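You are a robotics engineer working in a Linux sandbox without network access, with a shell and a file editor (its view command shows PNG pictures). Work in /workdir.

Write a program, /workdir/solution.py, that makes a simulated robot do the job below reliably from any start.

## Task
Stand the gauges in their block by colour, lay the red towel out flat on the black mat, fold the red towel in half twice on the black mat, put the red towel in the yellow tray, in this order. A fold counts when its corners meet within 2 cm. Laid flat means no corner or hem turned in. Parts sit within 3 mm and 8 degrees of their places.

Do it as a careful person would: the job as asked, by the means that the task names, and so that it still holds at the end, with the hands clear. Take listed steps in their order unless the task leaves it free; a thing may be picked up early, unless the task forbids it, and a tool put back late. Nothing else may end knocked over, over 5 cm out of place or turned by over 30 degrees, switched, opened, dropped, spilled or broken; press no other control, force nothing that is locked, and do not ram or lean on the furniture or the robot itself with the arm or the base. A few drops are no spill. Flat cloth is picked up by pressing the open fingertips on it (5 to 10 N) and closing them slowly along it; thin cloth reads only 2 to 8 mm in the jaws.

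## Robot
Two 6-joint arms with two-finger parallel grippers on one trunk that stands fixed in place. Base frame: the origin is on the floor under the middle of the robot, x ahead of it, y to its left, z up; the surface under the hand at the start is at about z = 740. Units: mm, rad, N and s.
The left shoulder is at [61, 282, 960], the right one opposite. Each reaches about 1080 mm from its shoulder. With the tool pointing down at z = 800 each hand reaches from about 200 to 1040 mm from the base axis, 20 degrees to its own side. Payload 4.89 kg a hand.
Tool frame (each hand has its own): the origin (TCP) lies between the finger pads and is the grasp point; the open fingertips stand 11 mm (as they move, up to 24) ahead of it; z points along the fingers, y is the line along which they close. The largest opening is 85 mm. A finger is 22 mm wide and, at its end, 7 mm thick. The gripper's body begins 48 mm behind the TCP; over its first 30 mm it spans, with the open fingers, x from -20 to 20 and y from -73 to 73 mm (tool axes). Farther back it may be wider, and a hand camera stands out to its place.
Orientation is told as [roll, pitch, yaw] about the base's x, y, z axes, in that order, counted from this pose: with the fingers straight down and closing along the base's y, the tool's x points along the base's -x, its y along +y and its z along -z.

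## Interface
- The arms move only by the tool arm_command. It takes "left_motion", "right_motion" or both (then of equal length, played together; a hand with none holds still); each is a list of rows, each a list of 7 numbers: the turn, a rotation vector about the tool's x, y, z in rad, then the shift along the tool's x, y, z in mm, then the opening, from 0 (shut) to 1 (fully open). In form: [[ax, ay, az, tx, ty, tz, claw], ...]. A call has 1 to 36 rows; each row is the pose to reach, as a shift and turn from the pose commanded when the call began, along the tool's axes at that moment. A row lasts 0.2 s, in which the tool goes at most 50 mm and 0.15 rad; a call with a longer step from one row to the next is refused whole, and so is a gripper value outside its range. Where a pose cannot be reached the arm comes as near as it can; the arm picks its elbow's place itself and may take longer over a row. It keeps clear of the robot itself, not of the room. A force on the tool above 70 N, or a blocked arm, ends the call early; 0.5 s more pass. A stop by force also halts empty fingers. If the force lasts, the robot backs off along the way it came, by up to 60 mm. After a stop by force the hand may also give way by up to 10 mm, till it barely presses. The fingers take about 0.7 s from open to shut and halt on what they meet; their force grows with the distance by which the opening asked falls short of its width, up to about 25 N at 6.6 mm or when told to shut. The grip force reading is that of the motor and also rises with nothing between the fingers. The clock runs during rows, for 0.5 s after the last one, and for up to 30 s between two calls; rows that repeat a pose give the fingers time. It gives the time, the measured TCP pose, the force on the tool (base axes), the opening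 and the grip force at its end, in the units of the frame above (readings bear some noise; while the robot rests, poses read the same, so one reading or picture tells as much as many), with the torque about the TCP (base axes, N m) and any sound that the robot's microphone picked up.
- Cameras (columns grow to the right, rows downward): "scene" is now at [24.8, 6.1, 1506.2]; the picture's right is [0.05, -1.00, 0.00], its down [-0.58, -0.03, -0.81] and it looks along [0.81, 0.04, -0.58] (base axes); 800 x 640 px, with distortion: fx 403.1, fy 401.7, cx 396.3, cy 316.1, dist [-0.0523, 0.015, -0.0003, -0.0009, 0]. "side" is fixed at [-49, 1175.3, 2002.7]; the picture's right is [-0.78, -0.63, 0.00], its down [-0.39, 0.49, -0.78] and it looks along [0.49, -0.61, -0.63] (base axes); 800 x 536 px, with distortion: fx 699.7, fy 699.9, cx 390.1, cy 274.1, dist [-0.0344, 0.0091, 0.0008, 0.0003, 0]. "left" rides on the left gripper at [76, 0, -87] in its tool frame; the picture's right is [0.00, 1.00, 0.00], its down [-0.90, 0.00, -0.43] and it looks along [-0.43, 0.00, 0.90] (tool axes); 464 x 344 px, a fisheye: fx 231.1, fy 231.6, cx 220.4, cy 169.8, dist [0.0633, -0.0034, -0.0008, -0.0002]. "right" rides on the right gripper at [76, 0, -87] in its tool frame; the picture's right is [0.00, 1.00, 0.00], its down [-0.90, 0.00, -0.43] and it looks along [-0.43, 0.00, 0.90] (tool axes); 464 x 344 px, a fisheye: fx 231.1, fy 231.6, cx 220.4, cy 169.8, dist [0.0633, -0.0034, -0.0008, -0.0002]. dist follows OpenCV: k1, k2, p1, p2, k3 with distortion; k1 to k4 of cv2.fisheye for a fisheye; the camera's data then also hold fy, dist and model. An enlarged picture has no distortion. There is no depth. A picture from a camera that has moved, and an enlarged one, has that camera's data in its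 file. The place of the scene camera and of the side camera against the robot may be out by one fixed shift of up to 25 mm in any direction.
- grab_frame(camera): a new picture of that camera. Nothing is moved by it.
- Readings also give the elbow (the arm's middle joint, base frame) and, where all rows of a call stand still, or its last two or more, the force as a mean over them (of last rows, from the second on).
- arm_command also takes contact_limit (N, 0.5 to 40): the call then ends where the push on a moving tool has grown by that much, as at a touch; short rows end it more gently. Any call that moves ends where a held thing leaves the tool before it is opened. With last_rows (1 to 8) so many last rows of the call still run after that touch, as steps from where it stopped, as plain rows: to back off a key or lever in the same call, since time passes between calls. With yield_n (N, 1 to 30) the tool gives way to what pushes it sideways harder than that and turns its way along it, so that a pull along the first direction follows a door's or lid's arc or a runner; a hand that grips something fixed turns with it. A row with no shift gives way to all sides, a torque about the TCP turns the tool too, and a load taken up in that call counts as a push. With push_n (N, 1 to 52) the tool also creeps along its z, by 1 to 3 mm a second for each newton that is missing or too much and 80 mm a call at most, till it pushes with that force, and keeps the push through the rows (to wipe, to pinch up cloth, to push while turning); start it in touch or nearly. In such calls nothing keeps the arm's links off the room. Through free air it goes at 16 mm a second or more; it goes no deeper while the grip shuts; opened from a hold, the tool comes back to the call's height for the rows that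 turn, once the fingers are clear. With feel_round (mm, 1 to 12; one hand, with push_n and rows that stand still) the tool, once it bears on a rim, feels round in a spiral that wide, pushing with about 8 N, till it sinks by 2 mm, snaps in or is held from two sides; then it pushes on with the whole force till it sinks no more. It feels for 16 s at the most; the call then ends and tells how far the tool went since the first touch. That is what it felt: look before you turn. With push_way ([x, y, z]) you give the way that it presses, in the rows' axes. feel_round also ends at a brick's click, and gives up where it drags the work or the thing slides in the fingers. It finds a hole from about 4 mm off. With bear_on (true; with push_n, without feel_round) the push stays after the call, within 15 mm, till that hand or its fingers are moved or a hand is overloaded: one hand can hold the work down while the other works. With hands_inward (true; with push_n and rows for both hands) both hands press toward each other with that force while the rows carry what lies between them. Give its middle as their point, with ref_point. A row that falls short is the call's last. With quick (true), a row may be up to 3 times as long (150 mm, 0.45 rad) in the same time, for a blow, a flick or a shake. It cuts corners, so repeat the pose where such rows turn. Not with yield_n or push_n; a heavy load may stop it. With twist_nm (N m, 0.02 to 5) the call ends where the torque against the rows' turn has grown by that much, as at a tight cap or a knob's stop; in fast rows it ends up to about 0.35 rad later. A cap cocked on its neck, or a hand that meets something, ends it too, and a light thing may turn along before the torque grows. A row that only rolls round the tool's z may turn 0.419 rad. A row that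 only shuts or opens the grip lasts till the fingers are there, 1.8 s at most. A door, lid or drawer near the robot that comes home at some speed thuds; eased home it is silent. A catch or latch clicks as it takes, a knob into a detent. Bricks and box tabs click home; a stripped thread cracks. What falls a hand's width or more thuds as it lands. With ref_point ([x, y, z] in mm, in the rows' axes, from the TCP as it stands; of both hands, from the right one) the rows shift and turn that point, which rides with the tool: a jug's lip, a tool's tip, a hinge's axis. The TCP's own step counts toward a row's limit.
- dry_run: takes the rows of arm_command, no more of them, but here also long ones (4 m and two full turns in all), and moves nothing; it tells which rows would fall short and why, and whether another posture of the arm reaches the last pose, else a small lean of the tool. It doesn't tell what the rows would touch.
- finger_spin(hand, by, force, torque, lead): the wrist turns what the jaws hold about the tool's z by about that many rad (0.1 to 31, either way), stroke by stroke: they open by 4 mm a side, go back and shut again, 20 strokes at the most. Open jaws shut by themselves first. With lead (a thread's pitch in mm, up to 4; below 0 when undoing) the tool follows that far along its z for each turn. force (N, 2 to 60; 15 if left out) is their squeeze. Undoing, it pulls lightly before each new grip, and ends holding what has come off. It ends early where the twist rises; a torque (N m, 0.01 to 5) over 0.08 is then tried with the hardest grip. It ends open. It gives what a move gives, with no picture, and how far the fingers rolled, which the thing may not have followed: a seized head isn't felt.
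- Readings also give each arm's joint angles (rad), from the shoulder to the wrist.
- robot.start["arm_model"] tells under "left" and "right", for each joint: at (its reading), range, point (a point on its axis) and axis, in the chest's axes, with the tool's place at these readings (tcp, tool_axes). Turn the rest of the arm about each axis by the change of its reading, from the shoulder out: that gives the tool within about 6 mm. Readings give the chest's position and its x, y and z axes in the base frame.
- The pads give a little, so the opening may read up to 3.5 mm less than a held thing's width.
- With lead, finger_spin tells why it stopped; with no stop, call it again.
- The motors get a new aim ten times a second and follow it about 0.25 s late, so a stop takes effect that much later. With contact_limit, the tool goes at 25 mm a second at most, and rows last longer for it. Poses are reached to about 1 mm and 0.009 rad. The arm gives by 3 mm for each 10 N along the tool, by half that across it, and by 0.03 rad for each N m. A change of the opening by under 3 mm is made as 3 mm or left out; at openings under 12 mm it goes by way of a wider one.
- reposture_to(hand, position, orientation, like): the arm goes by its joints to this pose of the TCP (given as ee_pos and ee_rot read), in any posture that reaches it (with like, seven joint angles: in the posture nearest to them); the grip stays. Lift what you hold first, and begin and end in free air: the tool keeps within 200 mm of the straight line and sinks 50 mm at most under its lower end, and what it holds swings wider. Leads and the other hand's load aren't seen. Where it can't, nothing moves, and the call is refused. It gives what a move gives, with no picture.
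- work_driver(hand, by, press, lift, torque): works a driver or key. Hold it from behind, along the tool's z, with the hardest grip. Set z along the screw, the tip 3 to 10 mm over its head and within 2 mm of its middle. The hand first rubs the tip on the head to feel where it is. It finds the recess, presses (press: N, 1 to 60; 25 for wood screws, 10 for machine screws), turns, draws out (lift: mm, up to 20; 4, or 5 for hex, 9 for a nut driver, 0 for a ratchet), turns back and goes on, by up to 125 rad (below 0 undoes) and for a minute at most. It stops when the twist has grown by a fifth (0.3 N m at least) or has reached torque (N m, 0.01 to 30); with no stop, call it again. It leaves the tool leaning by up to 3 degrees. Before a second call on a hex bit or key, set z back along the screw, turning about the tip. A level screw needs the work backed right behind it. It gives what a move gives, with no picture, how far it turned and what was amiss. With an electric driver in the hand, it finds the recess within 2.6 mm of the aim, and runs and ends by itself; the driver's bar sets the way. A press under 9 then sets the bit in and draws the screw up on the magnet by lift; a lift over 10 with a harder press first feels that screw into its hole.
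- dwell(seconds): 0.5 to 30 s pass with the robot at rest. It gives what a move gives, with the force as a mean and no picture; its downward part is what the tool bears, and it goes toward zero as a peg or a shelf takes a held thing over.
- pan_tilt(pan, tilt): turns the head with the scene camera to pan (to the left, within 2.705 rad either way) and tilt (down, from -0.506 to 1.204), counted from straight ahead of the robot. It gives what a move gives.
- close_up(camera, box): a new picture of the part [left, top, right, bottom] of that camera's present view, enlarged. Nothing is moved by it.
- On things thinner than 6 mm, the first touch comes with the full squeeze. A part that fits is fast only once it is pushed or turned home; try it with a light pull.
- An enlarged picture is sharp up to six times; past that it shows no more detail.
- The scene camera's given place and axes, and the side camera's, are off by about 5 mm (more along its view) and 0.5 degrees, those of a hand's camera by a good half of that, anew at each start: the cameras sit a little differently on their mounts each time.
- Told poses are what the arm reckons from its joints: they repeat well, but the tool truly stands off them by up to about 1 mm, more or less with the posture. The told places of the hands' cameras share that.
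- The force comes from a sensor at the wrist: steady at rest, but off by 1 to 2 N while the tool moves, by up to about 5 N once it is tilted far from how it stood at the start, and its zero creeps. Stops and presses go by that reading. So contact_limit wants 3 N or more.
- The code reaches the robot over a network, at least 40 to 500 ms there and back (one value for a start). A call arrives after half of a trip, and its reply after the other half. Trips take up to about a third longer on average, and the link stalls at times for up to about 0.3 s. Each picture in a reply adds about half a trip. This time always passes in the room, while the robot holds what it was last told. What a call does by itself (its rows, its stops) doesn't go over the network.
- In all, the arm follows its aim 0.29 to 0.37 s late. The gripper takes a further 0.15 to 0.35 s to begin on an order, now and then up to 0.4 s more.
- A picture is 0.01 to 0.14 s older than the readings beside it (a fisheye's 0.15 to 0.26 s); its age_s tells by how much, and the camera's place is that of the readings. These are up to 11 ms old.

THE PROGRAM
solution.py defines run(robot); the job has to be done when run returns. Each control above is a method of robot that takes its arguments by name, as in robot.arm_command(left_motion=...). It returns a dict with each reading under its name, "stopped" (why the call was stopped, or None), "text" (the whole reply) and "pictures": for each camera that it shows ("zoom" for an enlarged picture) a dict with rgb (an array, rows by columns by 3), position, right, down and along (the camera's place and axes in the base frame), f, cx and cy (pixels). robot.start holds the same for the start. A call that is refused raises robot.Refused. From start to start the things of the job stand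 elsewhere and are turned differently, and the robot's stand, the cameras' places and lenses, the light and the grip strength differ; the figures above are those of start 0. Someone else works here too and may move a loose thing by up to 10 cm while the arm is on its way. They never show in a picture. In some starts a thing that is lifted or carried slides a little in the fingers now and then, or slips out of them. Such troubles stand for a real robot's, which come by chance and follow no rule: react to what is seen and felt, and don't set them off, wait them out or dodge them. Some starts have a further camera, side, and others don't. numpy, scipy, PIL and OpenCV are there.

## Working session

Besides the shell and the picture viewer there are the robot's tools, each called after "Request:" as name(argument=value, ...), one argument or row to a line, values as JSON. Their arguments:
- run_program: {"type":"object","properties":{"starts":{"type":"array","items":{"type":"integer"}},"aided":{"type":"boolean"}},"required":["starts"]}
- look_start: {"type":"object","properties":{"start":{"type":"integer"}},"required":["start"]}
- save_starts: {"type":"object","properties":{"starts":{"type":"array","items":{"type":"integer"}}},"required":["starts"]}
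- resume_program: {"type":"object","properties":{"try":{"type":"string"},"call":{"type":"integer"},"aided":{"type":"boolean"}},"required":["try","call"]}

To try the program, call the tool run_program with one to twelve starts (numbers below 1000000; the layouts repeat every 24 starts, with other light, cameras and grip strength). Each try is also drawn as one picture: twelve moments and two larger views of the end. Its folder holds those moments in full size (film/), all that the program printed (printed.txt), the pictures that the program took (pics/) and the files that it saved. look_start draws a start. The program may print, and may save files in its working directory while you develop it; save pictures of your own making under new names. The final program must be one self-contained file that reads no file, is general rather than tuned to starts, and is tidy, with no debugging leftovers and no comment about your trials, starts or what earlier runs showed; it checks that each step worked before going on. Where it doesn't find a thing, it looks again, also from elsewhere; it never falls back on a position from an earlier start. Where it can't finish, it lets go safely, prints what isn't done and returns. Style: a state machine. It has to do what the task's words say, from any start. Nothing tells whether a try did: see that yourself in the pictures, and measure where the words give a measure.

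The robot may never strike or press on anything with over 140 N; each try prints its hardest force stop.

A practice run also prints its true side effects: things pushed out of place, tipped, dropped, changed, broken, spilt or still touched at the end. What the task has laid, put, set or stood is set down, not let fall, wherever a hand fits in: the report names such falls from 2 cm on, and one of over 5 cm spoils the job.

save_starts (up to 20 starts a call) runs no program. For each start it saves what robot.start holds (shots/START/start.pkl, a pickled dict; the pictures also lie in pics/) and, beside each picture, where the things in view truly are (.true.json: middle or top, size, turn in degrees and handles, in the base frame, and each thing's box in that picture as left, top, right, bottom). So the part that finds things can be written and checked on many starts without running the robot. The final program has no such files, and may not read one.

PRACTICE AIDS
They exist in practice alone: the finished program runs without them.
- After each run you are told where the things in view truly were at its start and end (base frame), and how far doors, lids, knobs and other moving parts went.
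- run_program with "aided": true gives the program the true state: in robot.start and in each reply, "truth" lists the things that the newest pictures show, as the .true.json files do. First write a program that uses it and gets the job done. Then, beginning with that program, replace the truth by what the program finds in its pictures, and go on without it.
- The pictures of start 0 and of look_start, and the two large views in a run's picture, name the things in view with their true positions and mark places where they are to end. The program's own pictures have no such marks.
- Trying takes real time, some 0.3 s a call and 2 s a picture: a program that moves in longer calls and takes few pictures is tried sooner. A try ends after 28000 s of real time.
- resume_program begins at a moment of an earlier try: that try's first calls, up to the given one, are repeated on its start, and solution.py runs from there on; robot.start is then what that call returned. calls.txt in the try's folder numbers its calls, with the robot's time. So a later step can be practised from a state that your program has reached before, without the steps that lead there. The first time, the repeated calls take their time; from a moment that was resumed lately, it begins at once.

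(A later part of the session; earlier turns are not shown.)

```bash
cd /workdir; cat src/55_towel_work.py
```

```text
# ---------------------------------------------------------------- working with the towel

TRAIL = 92.0
RIGHT_REACH = 1072.0
HALF_BELOW_GRIP = 138.0
OVERHANG = 28.0
FOLD_YAW = -0.42
FOLD_AXES = turn(UP, FOLD_YAW)
PACKET_GRIPS = ((24, 76.0), (26, FULL_OPEN))
PACKET_THICKNESS = 4.8
# The way of the fingertips that lays down a towel hanging double, as (onwards, height above the mat):
# the hems slide from their first touch on, so that none turns under.
FOLD_COURSE = ((0, 175), (0, 175), (0, 151), (40, 138), (78, 119), (116, 88), (152, 50), (178, 26), (200, 18))
# The way of the end that is turned over in the second fold, as (share of the way, height, turn).
# It comes down early, so that the crease does not roll past the middle.
FLIP_COURSE = ((0.0, 14, 0.15), (0.05, 40, 0.7), (0.15, 68, 1.15), (0.3, 95, 1.5), (0.5, 98, 1.95), (0.65, 73, 2.4),
               (0.8, 44, 2.8), (0.9, 27, 3.0), (1.0, 18, np.pi))
FLIP_SHORTFALL = FOLD_AXES @ (-1.0, 5.0, 0.0)


class TowelWork(ClothHands):
    """Spreads the towel on the mat, folds it twice and lays it in the tray."""

    def __init__(self, rig):
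        super().__init__(rig)
        self.mat = self.tray = None
        self.misses = self.pulls = 0
        self.touched = np.zeros(4, int)

    # -- looking

    def look_around(self):
        self.park(*HANDS)
        return self.rig.look("scene")

    def find_mat(self):
        """Find the mat from the head, measure it with the left hand, and correct the head's place by it."""
        rough = find_mat(self.look_around(), (680, -350), (1020, 400))
        if rough is None:
            raise Retry("the black mat is not in sight")
        self.mat = find_mat(self.overhead("left", rough, 250), rough[:2] - 60, rough[:2] + 60)
        if self.mat is None:
            raise Retry("the black mat is not in clear view")
        self.rig.seat["scene"][:3] += self.rig.views["scene"].axes.T @ (self.mat - rough)
        self.edge = find_table_edge(self.overhead("left", self.mat - AHEAD * (MAT_HALF + 40), 140), self.mat)
        log('mat', rough, self.mat, truth(None, 'black mat'), 'edge', self.edge)

    def find_tray(self):
        """Find the tray from the head; the hands have to be parked."""
        self.measure_tray(Outline(self.rig.look("scene"), "yellow", (650, -850), (1400, self.mat[1]), TRAY_LEVEL))

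    def measure_tray(self, outline):
        self.obstacles["tray"] = self.tray = Tray(outline)

    def find_towel(self):
        """The towel's outline, wherever it lies on the table."""
        rough = Outline(self.look_around(), "towel", (520, -850), (1300, 750), TABLE + 8)
        low, high = rough.points.min(0), rough.points.max(0)
        hand = "left" if rough.middle[1] > self.mat[1] - 220 else "right"
        return self.watch(hand, (low + high) / 2, max(150.0, (high - low)[0] / 2 + 35, (high - low)[1] / 2))

    def watch_mat(self, centre, half=205):
        self.park("right")
        return self.watch("left", centre, half)

    # -- opening the towel

    def caught(self, success):
        self.misses = 0 if success else self.misses + 1
        if not success:
            raise Retry("the fingers did not catch the towel")

    def trail(self, corners):
        """Hang the towel from a corner and draw it over the table; returns its outline, and its tail."""
        grips = [corner for corner in corners if self.corner_grip("right", corner, self.misses)]
        if not grips:
            raise Retry("the towel is out of reach")
        self.park("left")
        corner = grips[self.misses // 2 % len(grips)]
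        self.caught(self.pinch({"right": self.corner_grip("right", corner, self.misses)}, 10.0))
        y = min(self.mat[1], 30.0)
        self.move_tips({"right": [vec(self.tips("right")[:2], 950)]}, 40)
        self.yaw["right"] = np.pi / 2 + self.twist["right"]
        self.move_tips({"right": [vec(720, self.tips("right")[1], 1190), vec(730, y + 110, 1190)]}, 40, 3)
        self.move_tips({"right": [vec(740, y + 20, 1055), vec(750, y - 130, 895), vec(760, y - 310, 770)]}, 25, 2)
        outline = self.watch("left", vec(770, y - 50), 195)
        tail = int(norm(outline.points - self.tips("right")).argmax())
        log('tail', norm(outline.at(tail) - self.tips('right')))
        return outline, tail

    def take_corner(self, outline):
        """Get one of the towel's own corners into the right hand: only then does it trail at full length."""
        corners = sorted(outline.corners(), key=lambda c: c.flaw)
        for last in (False, False, True):
            outline, tail = self.trail(corners)
            if last or norm(outline.at(tail) - self.tips("right")) > 1.18 * TOWEL_SIDE:
                return outline, tail
            self.release("right")
            corners = sorted(outline.corners(), key=lambda c: norm(c.place - outline.at(tail)) + 8 * c.flaw)

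    def next_corner(self, outline, trailing=None):
        """The corner that is most likely next to the held one, and how doubtful that is."""
        held = self.tips("right")

        def doubt(corner):
            reach = held - corner.place
            astray = 0 if trailing is None else 10 * max(0.0, 0.6 + unit(reach) @ trailing)
            return (corner.flaw + abs(norm(reach[:2]) - TOWEL_SIDE + 25) / 25
                    + norm(corner.sides - unit(reach)).min() / 0.4 + astray)
        corner = min(outline.corners(), key=doubt)
        log('next corner', corner.place, corner.flaw, doubt(corner), norm(held - corner.place))
        return corner, doubt(corner)

    def swing_out(self, outline, tail):
        """Lift a hem near the tail too, and lay the towel so that a corner next to the held one trails."""
        held, options = self.tips("right"), []
        for sense in (1, -1):
            index = tail + sense * np.arange(45, 160, 5)
            outward = outline.normals[index % len(outline.points)]
            facing = np.sum(outward * unit(outline.at(index) - held), axis=1)
            good = int(np.cumprod(facing > 0.45).sum())
            k = max(good - 8, 0)
            options.append((min(good, 15) - sense * 2, outline.at(index[k]), -outward[k]))
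        _, point, inward = max(options, key=lambda option: option[0])
        log('hem options', [(o[0], o[1].round()) for o in options])
        yaw = -0.5 + wrap(heading(inward) + 0.5, np.pi)
        self.caught(self.pinch({"left": (point + inward * 18, yaw, 50.0)}))
        span, y = norm(self.tips("left") - self.tips("right")) - 8, self.mat[1] - 10
        self.move_tips({hand: [vec(self.tips(hand)[:2], 880)] for hand in HANDS})
        self.sweep(span, y, [(650, 1060), (650, 1060), (650, 1020), (760, 920), (890, 810), (940, 772)])
        self.release("left")
        return self.watch("left", vec(790, y + 10), 195)

    def sweep(self, span, y, course, step=25.0):
        """Carry the held edge, span wide, along a course of (x, z)."""
        self.move_tips({hand: [vec(x, y + SIDE[hand] * span / 2, z) for x, z in course] for hand in HANDS},
                       step, 2)

    def open_up(self, outline):
        """From any heap to two neighbouring corners in the hands."""
        outline, tail = self.take_corner(outline)
        (corner, doubt), trailing = self.next_corner(outline), None
        if doubt > 2.0 or not self.corner_grip("left", corner, 0):
            outline, trailing = self.swing_out(outline, tail), -AHEAD
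        for size in range(len(CORNER_GRIPS)):
            grip = self.corner_grip("left", self.next_corner(outline, trailing)[0], size)
            if grip and self.pinch({"left": grip}):
                return
            self.release("left")
            outline = self.watch("left", outline.middle, 195)
        raise Retry("the fingers did not catch a second corner")

    def best_hem(self, outline):
        """Two clean corners within reach with a straight hem between them, and the side on which the towel lies."""
        corners, hems = outline.corners(), []
        for a, b in itertools.permutations(corners, 2):
            length, along = norm(b.place - a.place), unit(b.place - a.place)
            run = (b.index - a.index) % len(outline.points)
            if not 0.8 * TOWEL_SIDE < length < 1.07 * TOWEL_SIDE or run > 1.2 * length:
                continue
            inward = np.cross(UP, along)
            flaw = ((a.flaw + b.flaw) / 2 + abs(length - TOWEL_SIDE + 8) / 30
                    + outline.line(a.index + 10, a.index + run - 10)[2] / 10
                    + (norm(a.sides[0] - along) + norm(b.sides[1] + along)) / 0.7)
            ends = [copy.copy(a), copy.copy(b)]
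            ends[0].inward, ends[1].inward = unit(inward + along), unit(inward - along)
            for body, pair in ((1, ends), (-1, ends[::-1])):
                crossed = along[1] * body + 1
                if outline.area < 0.6 * TOWEL_SIDE ** 2 and (body < 0 or crossed > 0.3):
                    continue
                if flaw < 4.1 and crossed < 1.25 and all(self.corner_grip(h, c, 0, body) for h, c in zip(HANDS, pair)):
                    hems.append((flaw + crossed / 3, pair, body))
        log('hems', [(round(p[0], 1), p[2], p[1][0].place[:2].round().tolist(), p[1][1].place[:2].round().tolist()) for p in hems])
        return min(hems, key=lambda hem: hem[0])[1:] if hems else None

    def take_hem(self, pair, body):
        self.park("left")
        grips = {hand: self.corner_grip(hand, corner, self.misses, body) for hand, corner in zip(HANDS, pair)}
        self.caught(all(grips.values()) and self.pinch(grips))

    def stretch(self, body, untwist):
        """Hang the towel from the held hem and draw that taut; returns the share of the towel that shows."""
        rig, top = self.rig, vec(780, self.mat[1], 1100)
        for hand in HANDS:
            self.yaw[hand] = heading(AHEAD * body - LEFT * SIDE[hand]) + self.twist[hand]
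        self.yaw["right"] += untwist
        self.sweep(215, top[1], [top[::2]], 35)
        rig.move({hand: [(rig.aim[hand][0] + LEFT * SIDE[hand] * 52, None, None)] for hand in HANDS},
                 step=3, contact_limit=3)
        area = hanging_area(rig.zoom("scene", box_around(top - UP * 170, vec(0, 220, 200))), top)
        log('stretched', self.tips("left")[1] - self.tips("right")[1] - 5, untwist, area, rig.force('left'), rig.force('right'), tnote())
        return area

    def lay_out(self, body):
        """Stretch the held hem, turning a twist out of it, and draw the towel onto the mat; returns the outline."""
        x, y = self.mat[:2]
        self.move_tips({hand: [vec(self.tips(hand)[:2], 880)] for hand in HANDS})
        areas = {}
        for untwist in (0.0, -np.pi / 2, np.pi / 2):
            areas[untwist] = self.stretch(body, untwist)
            if not 0.42 < max(areas.values()) < 0.8:
                break
        if max(areas.values()) > areas[untwist] + 0.02:
            self.stretch(body, max(areas, key=areas.get))
        span = self.tips("left")[1] - self.tips("right")[1] - 5
        first = x + (160 if body > 0 else -215)
        self.sweep(span, y, [(first - body * along, z) for along, z in (
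            (0, 1090), (0, 1090), (0, 1045), (45, 1024), (130, 950), (250, 828), (310, 774), (360, 760))])
        self.release(*HANDS)
        self.pulls, self.touched = 0, np.zeros(4, int)
        return self.watch_mat(vec(first - body * 215, y))

    # -- smoothing

    def is_flat(self, quad):
        log('quad', quad.corners[:, :2].round().tolist(), 'len', quad.lengths.round(), 'gap', norm(quad.gaps).round(), 'bulge', quad.bulge,
            'rough', (1000 * np.array([quad.outline.roughness(c) for c in quad.corners])).round(1))
        return (quad.outline.whole and quad.outline.area > 0.975 * TOWEL_SIDE ** 2
                and quad.lengths.min() > TOWEL_SIDE - 9 and quad.bulge < 9 and norm(quad.gaps).max() < 7.5)

    def is_placed(self, quad):
        return (abs(quad.yaw) < 0.3 and abs(quad.corners - self.mat)[:, :2].max() < MAT_HALF - 4
                and quad.centre[0] < self.mat[0] + 25)

    def can_smooth(self, quad):
        """Whether drawing the towel to and fro along the mat may be enough to flatten it."""
        missing = abs(quad.missing() @ turn(UP, quad.yaw))
        return (quad.outline.area > 0.84 * TOWEL_SIDE ** 2 and abs(quad.yaw) < 0.25
                and self.pulls < (6 if self.is_flat(quad) else 4) and abs(quad.centre - self.mat)[1] < 70
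                and missing[:, 0].max() < 60 and missing[:, 1].max() < np.interp(self.pulls, (0, 1, 3), (40, 25, 16)))

    def smooth(self, quad):
        """Press on two corners and draw the towel over the mat, which turns out what lies under it."""
        onwards = quad.centre[0] < self.mat[0] - 15
        goal = self.mat + AHEAD * (-8 if self.is_flat(quad) else 14 if onwards else -40)
        length = np.clip(abs(goal - quad.centre)[0], 30, 100)
        shift = vec(length if onwards else -length, np.clip((goal - quad.centre)[1], -length / 4, length / 4), 0)
        swing = turn(UP, -np.clip(quad.yaw, -length / 900, length / 900))
        ends = quad.corners[[0, 3] if onwards else [1, 2]] - quad.gaps[[0, 3] if onwards else [1, 2]]
        spread = unit(ends[0] - ends[1]) * np.clip((TOWEL_SIDE - norm(ends[0] - ends[1])) / 2, 1, 10)
        starts = ends + unit(quad.centre - ends) * 27
        stops = quad.centre + shift + (starts - quad.centre) @ swing.T + [spread, -spread]
        log('smooth', shift, spread, quad.missing()[:, :2].round().tolist())
        self.pulls += 1
        self.rub(dict(zip(HANDS, zip(starts, stops))))
        return self.watch_mat(quad.centre + shift)

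    def is_open(self, quad):
        """Whether nothing but the tips of the corners can be amiss."""
        return quad.outline.area > 0.965 * TOWEL_SIDE ** 2 and quad.lengths.min() > TOWEL_SIDE - 10

    def blunt_corners(self, quad):
        """The corners of an open towel whose tips may stand up or be turned in, and have not been seen to."""
        gaps = norm(quad.gaps)
        return [k for k in range(4) if self.is_open(quad) and 30 > gaps[k] > (6.0, 7.5, 99.0)[self.touched[k]]
                and quad.corners[k, 0] > self.edge + 15]

    def turn_out(self, quad):
        """Brush blunt corners outwards and press them flat."""
        strokes = {}
        for k in self.blunt_corners(quad):
            corner, inward = quad.corners[k], unit(quad.centre - quad.corners[k])
            if HANDS[k // 2] not in strokes:
                strokes[HANDS[k // 2]] = (corner + inward * 70, corner + inward * 13)
                self.touched[k] += 1
        log('turn out', True, list(strokes), norm(quad.gaps).round())
        self.park(*(hand for hand in HANDS if hand not in strokes))
        self.rub(strokes, brush=True)
        return self.watch_mat(quad.centre)

    # -- folding

    def fold_once(self, quad):
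        """Lift the middles of the side hems, so that the halves hang together, and lay them on the mat.

        They are laid askew, with the right corners over the table's edge. The right hand keeps its hold.
        """
        sides = dict(zip(HANDS, (quad.side(1), quad.side(3))))
        across = unit(sides["left"][0] - sides["right"][0])
        self.caught(self.pinch({hand: (middle - across * SIDE[hand] * 22, heading(-across * SIDE[hand]), 46.0)
                                for hand, (middle, _) in sides.items()}, 3.0))
        span = norm(self.tips("left") - self.tips("right")) - 1
        self.move_tips({hand: [vec(self.tips(hand)[:2], 925)] for hand in HANDS}, 25)
        self.yaw = {hand: FOLD_YAW - SIDE[hand] * np.pi / 2 for hand in HANDS}
        corner = vec(self.edge - OVERHANG, np.clip(self.mat[1] - 150, -200, -50), MAT_TOP)
        first = corner + FOLD_AXES @ (HALF_BELOW_GRIP - FOLD_COURSE[-1][0], TOWEL_SIDE / 2, 0)
        self.move_tips({hand: [first + FOLD_AXES @ (along, SIDE[hand] * span / 2, up) for along, up in FOLD_COURSE]
                        for hand in HANDS}, 25, 2)
        log('halves', terr(1), tnote())
        self.release("left")
        return self.watch("left", corner + FOLD_AXES @ (60, 205, 0), 205)

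    def hem_corners(self, outline):
        """Where the hems of the towel that is folded once meet its left and its right side."""
        origin = self.tips("right") * [1, 1, 0]
        points, normals = (outline.points - origin) @ FOLD_AXES, outline.normals @ FOLD_AXES
        hem = (normals[:, 0] < -0.9) & (outline.points[:, 0] > self.edge + 4) & (points[:, 0] < -80)
        band = abs(points[:, 0] + HALF_BELOW_GRIP - 52) < 14
        line = np.polyfit(points[hem, 1], points[hem, 0], 1)
        ends = [np.median(points[band & (normals[:, 1] * SIDE[hand] > 0.7), 1]) for hand in HANDS]
        return np.array([origin + FOLD_AXES @ (np.polyval(line, end), end, MAT_TOP) for end in ends])

    def is_folded_once(self, outline):
        corners = self.hem_corners(outline)
        lengths = ((self.tips("right") - corners) @ FOLD_AXES)[:, 0]
        log('once', terr(1), corners[:, :2], lengths, norm(corners[0] - corners[1]), round(outline.area / TOWEL_SIDE ** 2, 3), tnote())
        return abs(lengths - HALF_BELOW_GRIP - 4).max() < 11 and abs(norm(corners[0] - corners[1]) - TOWEL_SIDE + 2) < 10

    def clamp_corners(self, y):
        """Close the left hand's fingers, from above and below, on the corners that hang over the table's edge."""
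        rig, opening = self.rig, 70.0
        x = self.edge - 60
        rig.move({"left": [(vec(x, y + 200, 960), None, None), (vec(x, y + 120, 900), LEVEL_TOOL, opening),
                           (vec(x, y, 790), None, None), (vec(x, y, MAT_TOP), None, None)]}, step=40, settle=2)
        goal = vec(self.edge - 4 - tip_ahead(0), y, MAT_TOP)
        rig.go("left", goal, LEVEL_TOOL, step=8, settle=2)
        if norm(rig.measured("left")[0] - goal) > 3:
            raise Retry("a hand did not get to the towel")
        rig.move({"left": [(None, None, opening * share) for share in vec(np.linspace(1, 0, 7)[1:], 0, 0, 0)]})
        log('clamped', rig.measured('left')[0], rig.width('left'), rig.force('left'), tnote())
        return rig.width("left") > 1.7

    def clamp_pose(self, spot, angle):
        """The pose that holds the clamped corners at a spot, turned over by an angle and tipped clear of the table."""
        turned = turn(FOLD_AXES[:, 0], -angle) @ LEVEL_TOOL
        for pitch in np.arange(0, 1.2, 0.03):
            axes = turn(unit(np.cross(UP, turned[:, 2])), pitch) @ turned
            place = spot - axes[:, 2] * tip_ahead(0)
            points = hand_points(RUB_OPENING) @ axes.T + place
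            if np.all((points[:, 2] > MAT_TOP + 5) | (points[:, 0] < self.edge - 3)):
                break
        return place, axes, None

    def fold_again(self, outline):
        """Turn the right end, held by its corners and its crease, over onto the left end."""
        rig, corners, across = self.rig, self.hem_corners(outline), FOLD_AXES[:, 1]
        self.caught(self.clamp_corners(corners[1, 1] + 6))
        held = np.array([rig.measured("left")[0] + AHEAD * tip_ahead(0), self.tips("right")])
        held[:, 2] = MAT_TOP
        ways = 2 * ((corners.mean(0) - held) @ across)[:, None] * across - FLIP_SHORTFALL
        paths = {hand: [] for hand in HANDS}
        for share, up, angle in FLIP_COURSE:
            near, far = held + ways * share + UP * up
            paths["left"].append(self.clamp_pose(near, angle))
            paths["right"].append((*fingertips_at("right", far - UP * 6 * share, FOLD_YAW + np.pi / 2 - angle), None))
        self.carry(rig.rows(paths, 20, 2))
        log('laid', terr(2), rig.width('left'), rig.measured('left')[0] - paths['left'][-1][0], rig.measured('right')[0] - paths['right'][-1][0], tnote())
        self.release("right", opening=30.0)
        log('far released', terr(2), tnote())
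        rig.squeeze("left", RUB_OPENING)
        log('unclamped', terr(2), tnote())
        place, axes = rig.aim["left"]
        rig.move({"left": [(place - axes[:, 2] * 40, None, None)]}, step=5)
        log('withdrawn', terr(2), tnote())
        return self.watch_mat(corners[0] + FOLD_AXES @ (82, -82, 0), 130)

    def is_folded_twice(self, quad, handled):
        """Whether this is the packet of four layers; once it has been handled it may be less square."""
        log('twice', terr(2), quad.corners[:, :2].round().tolist(), 'len', quad.lengths.round(), 'gap', norm(quad.gaps).round(), 'bulge', quad.bulge, round(quad.outline.area / TOWEL_SIDE ** 2, 3), tnote())
        slack = 2.2 if handled else 1.0
        return (abs(quad.outline.area / TOWEL_SIDE ** 2 - 0.26) < 0.035 * slack and quad.bulge < 20 * slack
                and abs(quad.lengths - TOWEL_SIDE / 2).max() < 24 * slack)

    # -- the tray

    def watch_tray(self):
        """The tray's outline, seen by the left hand's camera, which stays clear of the right arm's way."""
        near = self.tray.centre
        sight = near - vec(860, self.mat[1] + 140, 1080)
        place, axes = viewpoint(near, norm(sight), heading(sight), np.arctan2(norm(sight[:2]), -sight[2]))
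        if norm(self.rig.aim["left"][0] - place) > 30:
            self.rig.travel("left", place, axes, FULL_OPEN, settle=2)
        view = self.rig.zoom("left", box_around(near, vec(230, 230, 0)))
        return Outline(view, "yellow", near[:2] - 290, near[:2] + 290, TRAY_LEVEL)

    def take_packet(self, quad):
        """Pinch the packet's closed corner from both sides; a grip too thin for all layers is tried once more."""
        out = unit(quad.corners[3] - quad.corners[1])
        inset, opening = PACKET_GRIPS[self.misses % len(PACKET_GRIPS)]
        corner = quad.corners[3] - quad.gaps[3] / 2
        held = self.pinch({"right": (vec((corner - out * inset)[:2], MAT_TOP), heading(out), opening)}, 9.0)
        log('regrip', self.rig.width('right'), terr(2), tnote())
        return held and (self.rig.width("right") > PACKET_THICKNESS or self.misses > 0)

    def course_to_tray(self):
        """Fingertip spots and yaws that draw the packet along its diagonal until it lies in the tray."""
        tray, out = self.tray, way(self.yaw["right"])
        first, last = self.tips("right") - out * TRAIL, tray.centre - tray.inward * 5
        diagonal = heading(tray.inward) - np.pi / 4
        final = way(diagonal + np.clip(wrap(heading(last - first) - diagonal), -0.08, 0.03))
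        nearer = -way(heading(tray.inward) - np.clip(2 * (heading(tray.inward) - bearing_of("right", last)), 0, 0.7))
        while norm((last + final * TRAIL)[:2] - (60, -420)) > RIGHT_REACH:
            last = last + nearer
        bow, t = norm((last - first)[:2]) * 0.3, np.linspace(0, 1, 201)[:, None]
        curve = ((1 - t) ** 3 * first + 3 * (1 - t) ** 2 * t * (first + out * bow)
                 + 3 * (1 - t) * t ** 2 * (last - final * bow * 1.5) + t ** 3 * last) * [1, 1, 0]
        course = []
        for middle, ahead in zip(curve[10::10], unit(np.gradient(curve, axis=0))[10::10]):
            spot, yaw = middle + ahead * TRAIL, heading(ahead)
            spot -= way(bearing_of("right", spot)) * max(0.0, norm(spot[:2] - (60, -420)) - RIGHT_REACH)
            spot[2] = MAT_TOP + min(np.interp(tray.spread(spot) - TRAY_HALF, (20, 75), (56, 20)),
                                    np.interp(norm(middle - curve[-1]), (0, 50, 140, 220), (20, 28, 44, 56)))
            for _ in range(15):
                place, axes = fingertips_at("right", spot, yaw)
                if tray.distance(hand_points(0.0) @ axes.T + place).min() > 9:
                    break
                spot = spot + UP * 2
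            course.append((spot, yaw))
        return course

    def draw(self, course):
        self.carry(self.rig.rows({"right": [(*fingertips_at("right", *point), None) for point in course]}, 15, 2))
        self.yaw["right"] = course[-1][1]

    def stow(self, quad):
        """Take the packet by its closed corner and draw it over the rim into the tray."""
        self.measure_tray(self.watch_tray())
        self.caught(self.take_packet(quad))
        course = self.course_to_tray()
        outside = max(1, sum(self.tray.spread(spot) > TRAY_HALF for spot, _ in course))
        self.draw(course[:outside])
        log('at rim', terr(2), tnote())
        course, seen = course[outside:], self.watch_tray()
        if self.tray.has_moved(seen):
            self.measure_tray(seen)
            course = self.course_to_tray()
        self.draw(course)
        log('in tray', terr(2), self.tips('right'), norm(split(self.rig.measured('right')[1])[1]), self.rig.force('right'), tnote())
        self.release("right", opening=30.0)
        self.park("left")
        return self.watch("right", self.tray.centre, 165)

    def is_stowed(self, outline):
        quad = Quad(outline)
        log('stowed', terr(2), self.tray.spread(outline.points).max(), 'len', quad.lengths.round(), 'gap', norm(quad.gaps).round(), 'bulge', quad.bulge, round(outline.area / TOWEL_SIDE ** 2, 3))
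        return self.tray.spread(outline.points).max() < TRAY_HALF + 12
```

```bash
cd /workdir; cat src/60_job.py; cat src/main.py; cat src/dev_hook.py; cat dev/build.sh; cat dev/ed.py
```

```text
# ---------------------------------------------------------------- the job

class Job:
    """A state machine: each state is a method that does one step, checks it and returns the next state."""

    STEPS = ("the gauges are not all standing in their block", "the towel has not been laid out flat",
             "the towel is not folded twice", "the towel is not in the tray")
    PATIENCE = 1000.0

    def __init__(self, robot):
        self.rig = Rig(robot)
        self.gauges, self.towel = GaugeWork(self.rig), TowelWork(self.rig)
        self.outline, self.done, self.body, self.hem_tries = None, 0, 1, 0
        # For each state: how often it may be entered, and where to go on if it meets something unexpected.
        self.states = {
            self.find_places: (3, self.find_places),
            self.survey_gauges: (25, self.survey_gauges),
            self.move_gauge: (50, self.survey_gauges),
            self.check_gauges: (5, self.survey_gauges),
            self.find_towel: (40, self.find_towel),
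            self.judge_towel: (150, self.find_towel),
            self.open_towel: (22, self.find_towel),
            self.lay_towel: (22, self.find_towel),
            self.smooth_towel: (70, self.find_towel),
            self.turn_out_corners: (40, self.find_towel),
            self.fold_once: (7, self.find_towel),
            self.fold_again: (6, self.find_towel),
            self.judge_packet: (12, self.find_towel),
            self.find_packet: (8, self.find_packet),
            self.stow_towel: (8, self.find_packet),
            self.check_tray: (6, self.find_packet)}

    def run(self, state=None):
        state, visits = state or self.find_places, dict.fromkeys(self.states, 0)
        while state is not None:
            limit, fallback = self.states[state]
            visits[state] += 1
            if visits[state] > limit:
                raise Failed(f"the step {state.__name__} keeps going wrong")
            log('STATE', state.__name__)
            try:
                state = state()
            except (Retry, ValueError, self.rig.robot.Refused) as trouble:
                log('RETRY', trouble, '' if isinstance(trouble, Retry) else _tb.format_exc())
                self.let_go()
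                state = fallback

    def let_go(self):
        """Lower whatever the hands may hold until it rests, open them and lift them clear."""
        rig = self.rig
        rig.aim = {hand: rig.measured(hand) for hand in HANDS}
        shut = [hand for hand in HANDS if rig.opening[hand] == 0]
        high = [hand for hand in shut if rig.aim[hand][0][2] > 820]
        if high:
            shift = AHEAD * max(0.0, 730 - min(rig.aim[hand][0][0] for hand in high))
            rig.move({hand: [(rig.aim[hand][0] + shift, None, None),
                             (vec((rig.aim[hand][0] + shift)[:2], min(rig.aim[hand][0][2], 880)), None, None)]
                      for hand in high}, step=30)
        if shut:
            rig.move({hand: [(vec(rig.aim[hand][0][:2], TABLE + 42 - 30 * (rig.width(hand) > 13)), None, None)]
                      for hand in shut}, step=5, contact_limit=4)
            rig.move({hand: [(None, None, min(FULL_OPEN, rig.width(hand) + 36))] for hand in shut}, settle=6)
        low = [hand for hand in HANDS if rig.aim[hand][0][2] < 850]
        if low:
            backs = {hand: rig.aim[hand][0] - rig.aim[hand][1][:, 2] * 45 for hand in low}
            rig.move({hand: [(back, None, None), (vec(back[:2], 890), None, None)] for hand, back in backs.items()},
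                     step=20)

    # -- the gauges

    def find_places(self):
        rig, towel = self.rig, self.towel
        towel.park(*HANDS)
        rig.call("pan_tilt", pan=0.0, tilt=0.72)
        scene = rig.look("scene")
        rig.balance("scene", scene, (620, -500), (1050, 550))
        rig.balance("right", rig.views["right"], (600, -700), (1050, 700))
        self.gauges.find_block(scene)
        towel.find_mat()
        towel.park(*HANDS)
        towel.find_tray()
        towel.obstacles["block"] = self.gauges.block
        return self.survey_gauges

    def survey_gauges(self):
        self.gauges.survey()
        return self.move_gauge

    def move_gauge(self):
        gauge = self.gauges.choose()
        if gauge is None:
            return self.check_gauges
        self.gauges.handle(gauge)
        return self.move_gauge

    def check_gauges(self):
        if not self.gauges.check_block():
            return self.survey_gauges
        self.towel.obstacles.update(self.gauges.gauges)
        if self.gauges.stand:
            self.towel.obstacles["stand"] = self.gauges.stand
        self.done = 1
        return self.find_towel

    # -- the towel

    def find_towel(self):
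        self.outline = self.towel.find_towel()
        return self.judge_towel

    def judge_towel(self):
        quad, self.done = Quad(self.outline), 1
        flat = self.towel.is_flat(quad)
        if self.towel.blunt_corners(quad):
            return self.turn_out_corners
        if flat and self.towel.is_placed(quad):
            self.done, self.hem_tries = 2, 0
            return self.fold_once
        return self.smooth_towel if self.towel.can_smooth(quad) else self.open_towel

    def open_towel(self):
        if self.rig.now["clock"] > self.PATIENCE:
            raise Failed("the towel has taken too long")
        dog_eared = self.towel.touched.max() > 1
        hem = self.hem_tries < 3 and not dog_eared and self.towel.best_hem(self.outline)
        if hem:
            self.body, self.hem_tries = hem[1], self.hem_tries + 1
            self.towel.take_hem(*hem)
        else:
            self.towel.open_up(self.outline)
            self.body, self.hem_tries = 1, 0
        return self.lay_towel

    def lay_towel(self):
        self.outline = self.towel.lay_out(self.body)
        return self.judge_towel

    def smooth_towel(self):
        self.outline = self.towel.smooth(Quad(self.outline))
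        return self.judge_towel

    def turn_out_corners(self):
        self.outline = self.towel.turn_out(Quad(self.outline))
        return self.judge_towel

    def fold_once(self):
        self.outline = self.towel.fold_once(Quad(self.outline))
        if not self.towel.is_folded_once(self.outline):
            raise Retry("the halves do not lie evenly")
        return self.fold_again

    def fold_again(self):
        self.outline = self.towel.fold_again(self.outline)
        return self.judge_packet

    def judge_packet(self):
        if not self.towel.is_folded_twice(Quad(self.outline), self.done == 3):
            return self.judge_towel
        self.done = 3
        return self.stow_towel

    def find_packet(self):
        self.towel.park(*HANDS)
        self.towel.find_tray()
        self.outline = self.towel.find_towel()
        return self.check_tray if self.towel.tray.spread(self.outline.middle) < TRAY_HALF else self.judge_packet

    def stow_towel(self):
        self.outline = self.towel.stow(Quad(self.outline))
        return self.check_tray

    def check_tray(self):
        if not self.towel.is_stowed(self.outline):
            return self.find_towel
        self.towel.park(*HANDS)
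        self.done = 4
        return None


def run(robot):
    job = Job(robot)
    try:
        job.run()
    except Failed as trouble:
        job.let_go()
        job.towel.park(*HANDS)
        print(f"Stopped, since {trouble}. Not done: {'; '.join(Job.STEPS[job.done:])}.")


# ---- development only
import time as _time, pickle as _pickle, traceback as _tb, os as _os
_REC = []
_T0 = _time.time()
def log(*a):
    with open('log.txt', 'a') as f:
        f.write(f"[{_REC[-1]['n'] if _REC else 0} t={_REC[-1]['reply'].get('clock') if _REC else 0} w={_time.time()-_T0:.0f}] " + ' '.join(np.array2string(x, precision=2, suppress_small=True, separator=',').replace('\n', '') if isinstance(x, np.ndarray) else (f'{x:.2f}' if isinstance(x, float) else str(x)) for x in a) + '\n')
def truth(rig, name=None):
    for r in reversed(_REC):
        t = r['reply'].get('truth') or []
        t = t.get('things', []) if isinstance(t, dict) else t
        for x in t:
            if x['name'] == name: return x
class _Spy:
    def __init__(s, robot):
        s._r = robot; s.start = robot.start; s.Refused = robot.Refused; s._keep('start', {}, robot.start)
    def _keep(s, name, args, reply):
        r = {k: v for k, v in reply.items() if k != 'pictures'}
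        r['pictures'] = {c: {k: (cv2.imencode('.png', v)[1] if k == 'rgb' and _KEEP else None if k == 'rgb' else v) for k, v in p.items()} for c, p in reply.get('pictures', {}).items()}
        _REC.append(dict(n=len(_REC), name=name, args=args, reply=r, wall=_time.time() - _T0))
    def __getattr__(s, name):
        def f(**a):
            r = getattr(s._r, name)(**a); s._keep(name, a, r); return r
        return f
_KEEP = False
_run = run
def run(robot):
    try:
        _run(_Spy(robot))
    except Exception:
        log(_tb.format_exc()); print(_tb.format_exc()[-600:])
    finally:
        _pickle.dump(_REC, open('rec.pkl', 'wb'))
def describe(rig, g, colour=None):
    t = truth(rig, (colour or (g.colour if g else '')) + ' pin gauge')
    out = [] if g is None else [g.centre, 'tilt', float(np.degrees(g.tilt)), 'head', float(np.degrees(heading(g.axis))), 'score', float(g.score)]
    if t: out += ['| true', (g.centre - g.axis * 10 - t['centre']) if g else np.array(t['centre']), t['tilt']]
    return out or [None]
def tnote():
    t = truth(None, 'red towel')
    return f"| {np.array(t['own_corners']).astype(int).tolist()} {t['lies_open']}".replace(', ', ',') if t else ''
def terr(n):
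    t = truth(None, 'red towel')
    if not t: return ''
    c = np.array(t['own_corners'], float); d = norm(c[:, None] - c[None])
    return f"ERR{n}={d.max() if n == 2 else min(max(d[0,1],d[2,3]),max(d[0,3],d[1,2])):.0f}"
#!/bin/bash
# usage: build.sh main-file(s)
cd /workdir; cat src/[1-6]*.py "$@" src/dev_hook.py > solution.py; python3 -m py_compile solution.py && echo built
def sub(f,a,b):
    f=F.get(f,f); s=open(f).read(); assert s.count(a)>=1,(f,a); open(f,'w').write(s.replace(a,b,1))
def cut(f,a,b,new):
    f=F.get(f,f); s=open(f).read(); i=s.index(a); j=s.index(b,i) if b else len(s); open(f,'w').write(s[:i]+new+s[j:])
F=dict(B='src/10_base.py',GV='src/20_gauge_vision.py',G='src/30_gauge_work.py',V='src/40_towel_vision.py',H='src/50_towel_work.py',W='src/55_towel_work.py',J='src/60_job.py')
```

```bash
cd /workdir; cat src/40_towel_vision.py src/50_towel_work.py
```

```text
# ---------------------------------------------------------------- seeing the towel, the mat and the tray

MAT_TOP = TABLE + 2.0
MAT_HALF = 220.0
TRAY_HALF = 120.0
TRAY_RIM = TABLE + 30.0
TRAY_LEVEL = TRAY_RIM - 9.0
TOWEL_SIDE = 328.0
AHEAD = way(0.0)
LEFT = way(np.pi / 2)


class Outline:
    """The largest patch of a colour on a level: a closed line of points 1 mm apart, anticlockwise."""

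    def __init__(self, view, colour, low, high, z=MAT_TOP + 1):
        self.grid = level_grid(low, high, 1.0, z)
        patch = (view.read(view.likeness(colour), self.grid) > 0.5).astype(np.uint8)
        patch = cv2.morphologyEx(patch, cv2.MORPH_CLOSE, np.ones((3, 3), np.uint8))
        patch = cv2.morphologyEx(patch, cv2.MORPH_OPEN, np.ones((3, 3), np.uint8))
        lines = cv2.findContours(patch, cv2.RETR_EXTERNAL, cv2.CHAIN_APPROX_NONE)[0]
        line = max(lines, key=cv2.contourArea, default=None)
        if line is None or cv2.contourArea(line) < 3000:
            raise Retry(f"no {colour} patch is in sight")
        self.mask = cv2.drawContours(np.zeros_like(patch), [line], -1, 1, -1)
        self.area = float(self.mask.sum())
        self.middle = self.grid[self.mask > 0].mean(0)
        self.shade = view.read(np.log(view.rgb.sum(2) + 20.0).astype(np.float32), self.grid)
        points = ndimage.gaussian_filter1d(line[:, 0, ::-1] + np.array(low, float), 1.0, axis=0, mode="wrap")
        if cv2.contourArea(points.astype(np.float32), True) < 0:
            points = points[::-1]
        run = vec(0, np.cumsum(norm(np.diff(points, axis=0))))
        marks = np.arange(0, run[-1], 1.0)
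        self.points = np.c_[np.interp(marks, run, points[:, 0]), np.interp(marks, run, points[:, 1]),
                            np.full(len(marks), z)]
        index = np.arange(len(marks))
        self.normals = unit(np.cross(self.at(index + 7) - self.at(index - 7), UP))
        beyond = self.points + self.normals * 3
        hidden = (view.read(view.fingers, beyond, 1.0) > 0.5) | np.any(
            (beyond[:, :2] < low) | (beyond[:, :2] > high), axis=1)
        self.whole = hidden.sum() < 5

    def at(self, index):
        return self.points[np.asarray(index, int) % len(self.points)]

    def nearest(self, point):
        return self.points[norm(self.points - point).argmin()]

    def line(self, first, last):
        """A straight line through a stretch: a point, its direction from first to last, and the worst miss."""
        points = self.at(np.linspace(first, last, 24))
        centre = points.mean(0)
        along = np.linalg.svd(points - centre)[2][0]
        along = along * np.sign(along @ (points[-1] - points[0]))
        return centre, along, norm(np.cross(points - centre, along)).max()

    def corners(self):
        """The places where the line turns outwards."""
        index = np.arange(len(self.points))
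        before, after = self.points - self.at(index - 22), self.at(index + 22) - self.points
        bend = np.arctan2(np.cross(before, after)[:, 2], np.sum(before * after, 1))
        peaks = (bend > min(0.6, 0.9 * bend.max())) & (bend == ndimage.maximum_filter1d(bend, 31, mode="wrap"))
        return [Corner(self, i) for i in index[peaks]]

    def roughness(self, point, radius=75.0):
        """How much folds and ridges mottle the cloth round a point."""
        slope = ndimage.gaussian_gradient_magnitude(self.shade, 1.0)
        inner = (cv2.erode(self.mask, np.ones((9, 9), np.uint8)) > 0) & (norm(self.grid - point) < radius)
        return float(np.sqrt(np.mean(slope[inner] ** 2))) if inner.any() else 1.0


class Corner:
    """A corner of an outline; its flaw tells how far it is from a clean, square one."""

    def __init__(self, outline, index):
        fits = [outline.line(index + sense * 7, index + sense * 42) for sense in (1, -1)]
        (p, a, _), (q, b, _) = fits
        self.index, self.sides = index, np.array([a, b])
        self.inward = unit(a + b)
        meet = p + a * np.cross(q - p, b)[2] / max(np.cross(a, b)[2], 0.2)
        blunt = norm(meet - outline.at(index))
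        self.place = meet if blunt < 6 else outline.at(index)
        self.flaw = abs(np.arcsin(np.clip(a @ b, -1, 1))) / 0.25 + max(f[2] for f in fits) / 3 + blunt / 7


class Quad:
    """Straight lines through the far, left, near and right side of an outline.

    Corner k is where side k meets the next one.
    """

    def __init__(self, outline):
        self.outline = outline
        self.yaw = np.angle(np.sum((outline.normals[:, 0] + 1j * outline.normals[:, 1]) ** 4)) / 4
        offsets = outline.points - outline.middle
        lines = []
        for k in range(4):
            out, along = way(self.yaw + k * np.pi / 2), way(self.yaw + (k + 1) * np.pi / 2)
            depth = offsets @ out
            on = (outline.normals @ out > 0.9) & (depth > depth.max() - 35)
            slopes, fit = np.c_[np.ones(on.sum()), offsets[on] @ along], np.zeros(2)
            weights = np.ones(on.sum())
            for _ in range(6):
                fit = solve_robustly(slopes, depth[on] - depth.max(), weights, 50.0, [0.1, 3e3])[0]
                weights = 0.02 + ramp(depth[on] - depth.max() - slopes @ fit, -4, -1)
            lines.append(vec((out - along * fit[1])[:2], depth.max() + fit[0]))
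        pairs = [np.array([lines[k], lines[(k + 1) % 4]]) for k in range(4)]
        self.corners = np.array([outline.middle + vec(np.linalg.solve(p[:, :2], p[:, 2]), 0) for p in pairs])
        self.centre = self.corners.mean(0)
        self.lengths = norm(self.corners - np.roll(self.corners, 1, axis=0))
        self.gaps = self.corners - [outline.nearest(corner) for corner in self.corners]
        polygon = self.corners[:, :2].astype(np.float32)
        self.bulge = max(abs(cv2.pointPolygonTest(polygon, tuple(p[:2]), True)) for p in outline.points[::4])

    def side(self, k):
        """The middle of a side, on the outline itself, and the side's outward direction."""
        first, last = self.corners[k - 1], self.corners[k]
        along, middle = unit(last - first), (first + last) / 2
        out = np.cross(along, UP)
        offsets = self.outline.points - middle
        near = (abs(offsets @ along) < 30) & (abs(offsets @ out) < 40)
        return middle + out * (np.median(offsets[near] @ out) if near.any() else 0.0), out

    def missing(self):
        """For each corner, the way from the cloth to where that corner of the open towel belongs."""
        ways = self.gaps.copy()
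        rough = [self.outline.roughness(corner) for corner in self.corners]
        for k in range(4):
            end, other = (k, k - 1) if rough[k] > rough[k - 1] else (k - 1, k)
            ways[end] += unit(self.corners[end] - self.corners[other]) * max(0.0, TOWEL_SIDE - self.lengths[k])
        return ways


def find_mat(view, low, high):
    """The middle of the black mat, or None."""
    step = 4.0
    span = int(MAT_HALF / step) + 6
    grid = level_grid(np.array(low) - span * step, np.array(high) + span * step, step, MAT_TOP)
    dark = (view.read(view.likeness("mat"), grid, 0.5) - 0.5).astype(np.float32)
    edge = abs(level_grid([-span * step] * 2, [(span + 0.5) * step] * 2, step, 0)).max(-1) - MAT_HALF
    shape = np.where(edge > 0, -1.0, np.where(edge > -24, 1.0, 0.1)).astype(np.float32)
    scores = cv2.matchTemplate(dark, shape, cv2.TM_CCORR) / (0.5 * abs(shape).sum())
    i, j = np.unravel_index(scores.argmax(), scores.shape)
    return grid[i + span, j + span] if scores[i, j] > 0.3 else None


def find_table_edge(view, mat):
    """The x of the table's front edge: the sharpest change of brightness in front of the mat."""
    front = mat[0] - MAT_HALF
    grid = level_grid((front - 80, mat[1] - 100), (front - 9, mat[1] + 100), 0.5, TABLE)
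    profile = np.median(view.read(view.rgb.astype(np.float32), grid, np.nan), axis=1)
    change = np.nan_to_num(norm(ndimage.gaussian_filter1d(profile, 1.5, axis=0, order=1, mode="nearest")))
    if change.max() < 1.0:
        raise Retry("the table's edge is not in clear view")
    return grid[change.argmax(), 0, 0]


def hanging_area(view, top):
    """The share of the towel that shows when it hangs across the view from about this point."""
    grid = level_grid((-350, -210), (30, 210), 2.0, 0.0)[..., ::-1] + top
    return (view.read(view.likeness("towel"), grid) > 0.5).sum() * 4 / TOWEL_SIDE ** 2


class Tray:
    """The yellow tray: its middle, and the direction into it over the rim that faces the robot."""

    def __init__(self, outline):
        centre, size, angle = cv2.minAreaRect(outline.points[:, :2].astype(np.float32))
        log('tray', np.array(centre), np.array(size), float(np.degrees(wrap(np.radians(angle), np.pi / 2))), outline.whole, (truth(None, 'towel tray') or {}).get('top'))
        if not 2 * TRAY_HALF - 25 < min(size) <= max(size) < 2 * TRAY_HALF + 85:
            raise Retry("the tray is not in clear view")
        self.centre, self.inward = vec(centre, MAT_TOP), way(wrap(np.radians(angle), np.pi / 2))
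        self.extent = np.percentile(self.spread(outline.points), 95)

    def has_moved(self, outline):
        """Whether some of the tray, which may be partly hidden, now shows outside the place where it was."""
        return np.percentile(self.spread(outline.points), 95) > self.extent + 14

    def spread(self, points):
        """How far points lie from the middle, counted towards the nearest rim."""
        return abs((points - self.centre) @ turn(UP, heading(self.inward)))[..., :2].max(-1)

    def distance(self, points):
        """Distance of points from the rim."""
        return np.hypot(np.maximum(abs(self.spread(points) - TRAY_HALF) - 4, 0),
                        np.maximum(points[..., 2] - TRAY_RIM, 0))


# ---------------------------------------------------------------- handling cloth

CORNER_GRIPS = ((30, 48.0), (36, 58.0), (26, 42.0))
CORNER_ASIDE = 16.0
PRESS = 7.0
RUB_OPENING = 14.0
# Tool axes with the fingers pointing ahead and closing from above and below.
LEVEL_TOOL = np.array([LEFT, UP, AHEAD]).T


def bearing_of(hand, spot):
    return heading(spot[:2] - (60, 420 * SIDE[hand]))


def fingertips_at(hand, spot, yaw, opening=0.0, level=False):
    """The most upright pose that reaches a spot with the fingertips; level keeps both tips equally high."""
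    outwards = way(bearing_of(hand, spot))
    towards = way(yaw) * np.sign(way(yaw) @ outwards) if level else outwards
    for lean in np.arange(0, 0.85 if level else 1.3, 0.04):
        axes = turn(np.cross(towards, UP), lean) @ tool(yaw)
        place = spot - axes[:, 2] * tip_ahead(opening) + UP * 11 * abs(axes[2, 0])
        if spare_reach(hand, place, axes) > 10:
            return place, axes
    raise Retry("a part of the towel is out of reach")


class ClothHands:
    """Both hands as tools for cloth: they look, pinch, carry, rub and let go."""

    def __init__(self, rig):
        self.rig = rig
        self.yaw = dict.fromkeys(HANDS, 0.0)
        self.twist = dict.fromkeys(HANDS, 0.0)
        self.obstacles = {}
        self.edge = None

    def has_room(self, place, axes, opening):
        points = hand_points(opening) @ axes.T + place
        on_table = points[points[:, 2] < points[:, 2].min() + 3, 0].min() > self.edge - 4
        return on_table and all(thing.distance(points).min() > 4 for thing in self.obstacles.values())

    def park(self, *hands):
        paths = {}
        for hand in hands:
            here, place = self.rig.aim[hand][0], vec(490, SIDE[hand] * 590, 1020)
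            if norm(here - place) > 10:
                paths[hand] = [(vec(here[:2], max(here[2], 900)), None, None), (place, tool(), None)]
        if paths:
            self.rig.move(paths)

    def overhead(self, hand, centre, half):
        """A picture of a patch of the table, from as straight above as the hand's reach allows."""
        for slant, aside in ((s, a) for s in np.arange(0.25, 1.0, 0.1) for a in (0, 50, 100, 150)):
            place, axes = viewpoint(centre + LEFT * SIDE[hand] * aside, 2.05 * half, 0.0, slant)
            if spare_reach(hand, place, axes) > 8:
                break
        self.rig.travel(hand, place, axes, FULL_OPEN, settle=2)
        return self.rig.zoom(hand, box_around(centre, vec(half, half + 20, 0)))

    def watch(self, hand, centre, half):
        """The towel's outline; if the picture cuts it off, another is taken from farther away."""
        for half in (half, half + 50):
            centre = vec(centre[:2], MAT_TOP)
            view = self.overhead(hand, centre, half)
            outline = Outline(view, "towel", centre[:2] - half - 50, centre[:2] + half + 50)
            log('outline', hand, round(outline.area / TOWEL_SIDE ** 2, 3), outline.whole, tnote())
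            if outline.whole or any(self.holds(other) for other in HANDS):
                break
            centre = (outline.points.min(0) + outline.points.max(0)) / 2
        return outline

    def holds(self, hand):
        return self.rig.opening[hand] == 0 and self.rig.width(hand) > 0.5

    def tips(self, hand):
        place, axes = self.rig.measured(hand)
        return place + axes[:, 2] * tip_ahead(0) - UP * 11 * abs(axes[2, 0])

    def hover(self, poses, height=5.0):
        """Bring each hand from above to just over its (place, axes, opening)."""
        if not all(self.has_room(*pose) for pose in poses.values()):
            raise Retry("there is no room for a hand at the towel")
        aim = self.rig.aim
        self.rig.move({hand: [(vec(aim[hand][0][:2], max(aim[hand][0][2], 870)), None, None),
                              (vec(place[:2], 870), axes, opening), HOLD, (place + UP * height, axes, None)]
                       for hand, (place, axes, opening) in poses.items()}, settle=2)
        for hand, (place, _, _) in poses.items():
            if norm((self.rig.measured(hand)[0] - place)[:2]) > 6:
                raise Retry("a hand did not get to the towel")

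    def press(self, paths, force=PRESS, step=4.0, stay=False):
        """Follow paths while bearing on the cloth; with stay the push lasts after the move."""
        rig = self.rig
        poses = rig.rows(paths, step)
        reply = rig.play(poses, push_n=force, bear_on=stay)
        for hand, track in poses.items():
            rig.aim[hand] = (rig.measured(hand)[0], track[-1][1])
        return reply

    def gather(self, hands):
        """Press the open fingertips on the cloth, close them and lift a little; tells whether all hold."""
        rig = self.rig
        shares = vec(np.ones(7), np.linspace(1, 0, 9)[1:], np.zeros(3))
        openings = {hand: rig.opening[hand] for hand in hands}
        for _ in range(3):
            reply = self.press({hand: [(None, None, opening * share) for share in shares]
                                for hand, opening in openings.items()})
            if not reply["stopped"]:
                break
            openings = {hand: rig.width(hand) for hand in hands}
            rig.opening.update(openings)
        rig.move({hand: [(rig.aim[hand][0] + UP * 15, None, 0.0)] for hand in hands}, step=10, settle=1)
        log('pinched', [(h, self.tips(h).round(), rig.width(h)) for h in hands], tnote())
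        return all(self.holds(hand) for hand in hands)

    def pinch(self, grips, height=5.0):
        """Pinch with each hand at its (spot, yaw, opening)."""
        self.hover({hand: (*fingertips_at(hand, spot, yaw, opening, True), opening)
                    for hand, (spot, yaw, opening) in grips.items()}, height)
        self.yaw.update({hand: yaw for hand, (_, yaw, _) in grips.items()})
        return self.gather(list(grips))

    def corner_grip(self, hand, corner, size, body=1):
        """A grip that closes along one hem of a corner; body is +1 if the towel is to lie beyond the hands."""
        inset, opening = CORNER_GRIPS[size % len(CORNER_GRIPS)]
        for twist in np.array([-1, 1, 3]) * SIDE[hand] * body * np.pi / 4:
            yaw, bend = heading(corner.inward) + twist, wrap(twist, np.pi)
            spot = (corner.place + way(heading(corner.inward) - bend) * inset
                    + way(heading(corner.inward) + bend) * CORNER_ASIDE)
            try:
                place, axes = fingertips_at(hand, spot, yaw, opening, True)
            except Retry:
                continue
            if norm(split(axes)[1]) < 0.6 and self.has_room(place, axes, opening):
                self.twist[hand] = twist
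                return spot, yaw, opening
        return None

    def carry(self, poses):
        """Play rows with cloth in the fingers, and go on after a stop that left the grip as it was."""
        rig = self.rig
        for _ in range(4):
            stopped = rig.play(poses)["stopped"]
            if not all(self.holds(hand) for hand in poses):
                raise Retry("the towel has slipped from the fingers")
            if not stopped:
                return
            log('carry stopped', stopped)
            if max(norm(rig.force(hand)) for hand in poses) > 20:
                break
            done = np.argmin(sum(norm(np.array([pose[0] for pose in track]) - rig.aim[hand][0])
                                 for hand, track in poses.items()))
            poses = rig.rows({hand: track[done:] for hand, track in poses.items()}, 48.0)
        raise Retry("something is in the way of the hands")

    def move_tips(self, routes, step=30.0, settle=0):
        """Carry the cloth through spots, each hand at the yaw that is set for it."""
        self.carry(self.rig.rows({hand: [(*fingertips_at(hand, spot, self.yaw[hand]), None) for spot in spots]
                                  for hand, spots in routes.items()}, step, settle))

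    def release(self, *hands, opening=FULL_OPEN):
        """Open the fingers, give the cloth time to settle, and lift the hands straight up."""
        rig = self.rig
        rig.move({hand: [(None, None, opening)] for hand in hands}, settle=6)
        rig.move({hand: [(rig.aim[hand][0] + UP * up, None, None) for up in (10, 20, 30, 70)] for hand in hands},
                 step=20)

    def rub(self, strokes, brush=False):
        """Draw the fingertips, a little apart, from one spot to another, bearing on the cloth.

        With brush they pass just over the cloth instead, one behind the other, and press on it only at the end.
        """
        rig, poses = self.rig, {}
        for hand, (start, end) in strokes.items():
            far = max((start, end), key=lambda spot: norm(spot[:2] - (60, 420 * SIDE[hand])))
            yaw = wrap(heading(end - start) + np.pi / 2, np.pi) if brush else bearing_of(hand, far)
            place, axes = fingertips_at(hand, far, yaw, RUB_OPENING, True)
            poses[hand] = (place + start - far, axes, RUB_OPENING)
        self.hover(poses, 3.5)
        ends = {hand: [(rig.aim[hand][0] + end - start, None, None)] for hand, (start, end) in strokes.items()}
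        if brush:
            rig.move(ends, step=6, settle=1)
        self.press({hand: [HOLD] * 6 + ends[hand] * (not brush) + [HOLD] * 2 for hand in strokes}, 5.0, 6.0)
        rig.move({hand: [(rig.aim[hand][0] + UP * up, None, None) for up in (15, 80)] for hand in strokes}, step=30)
```

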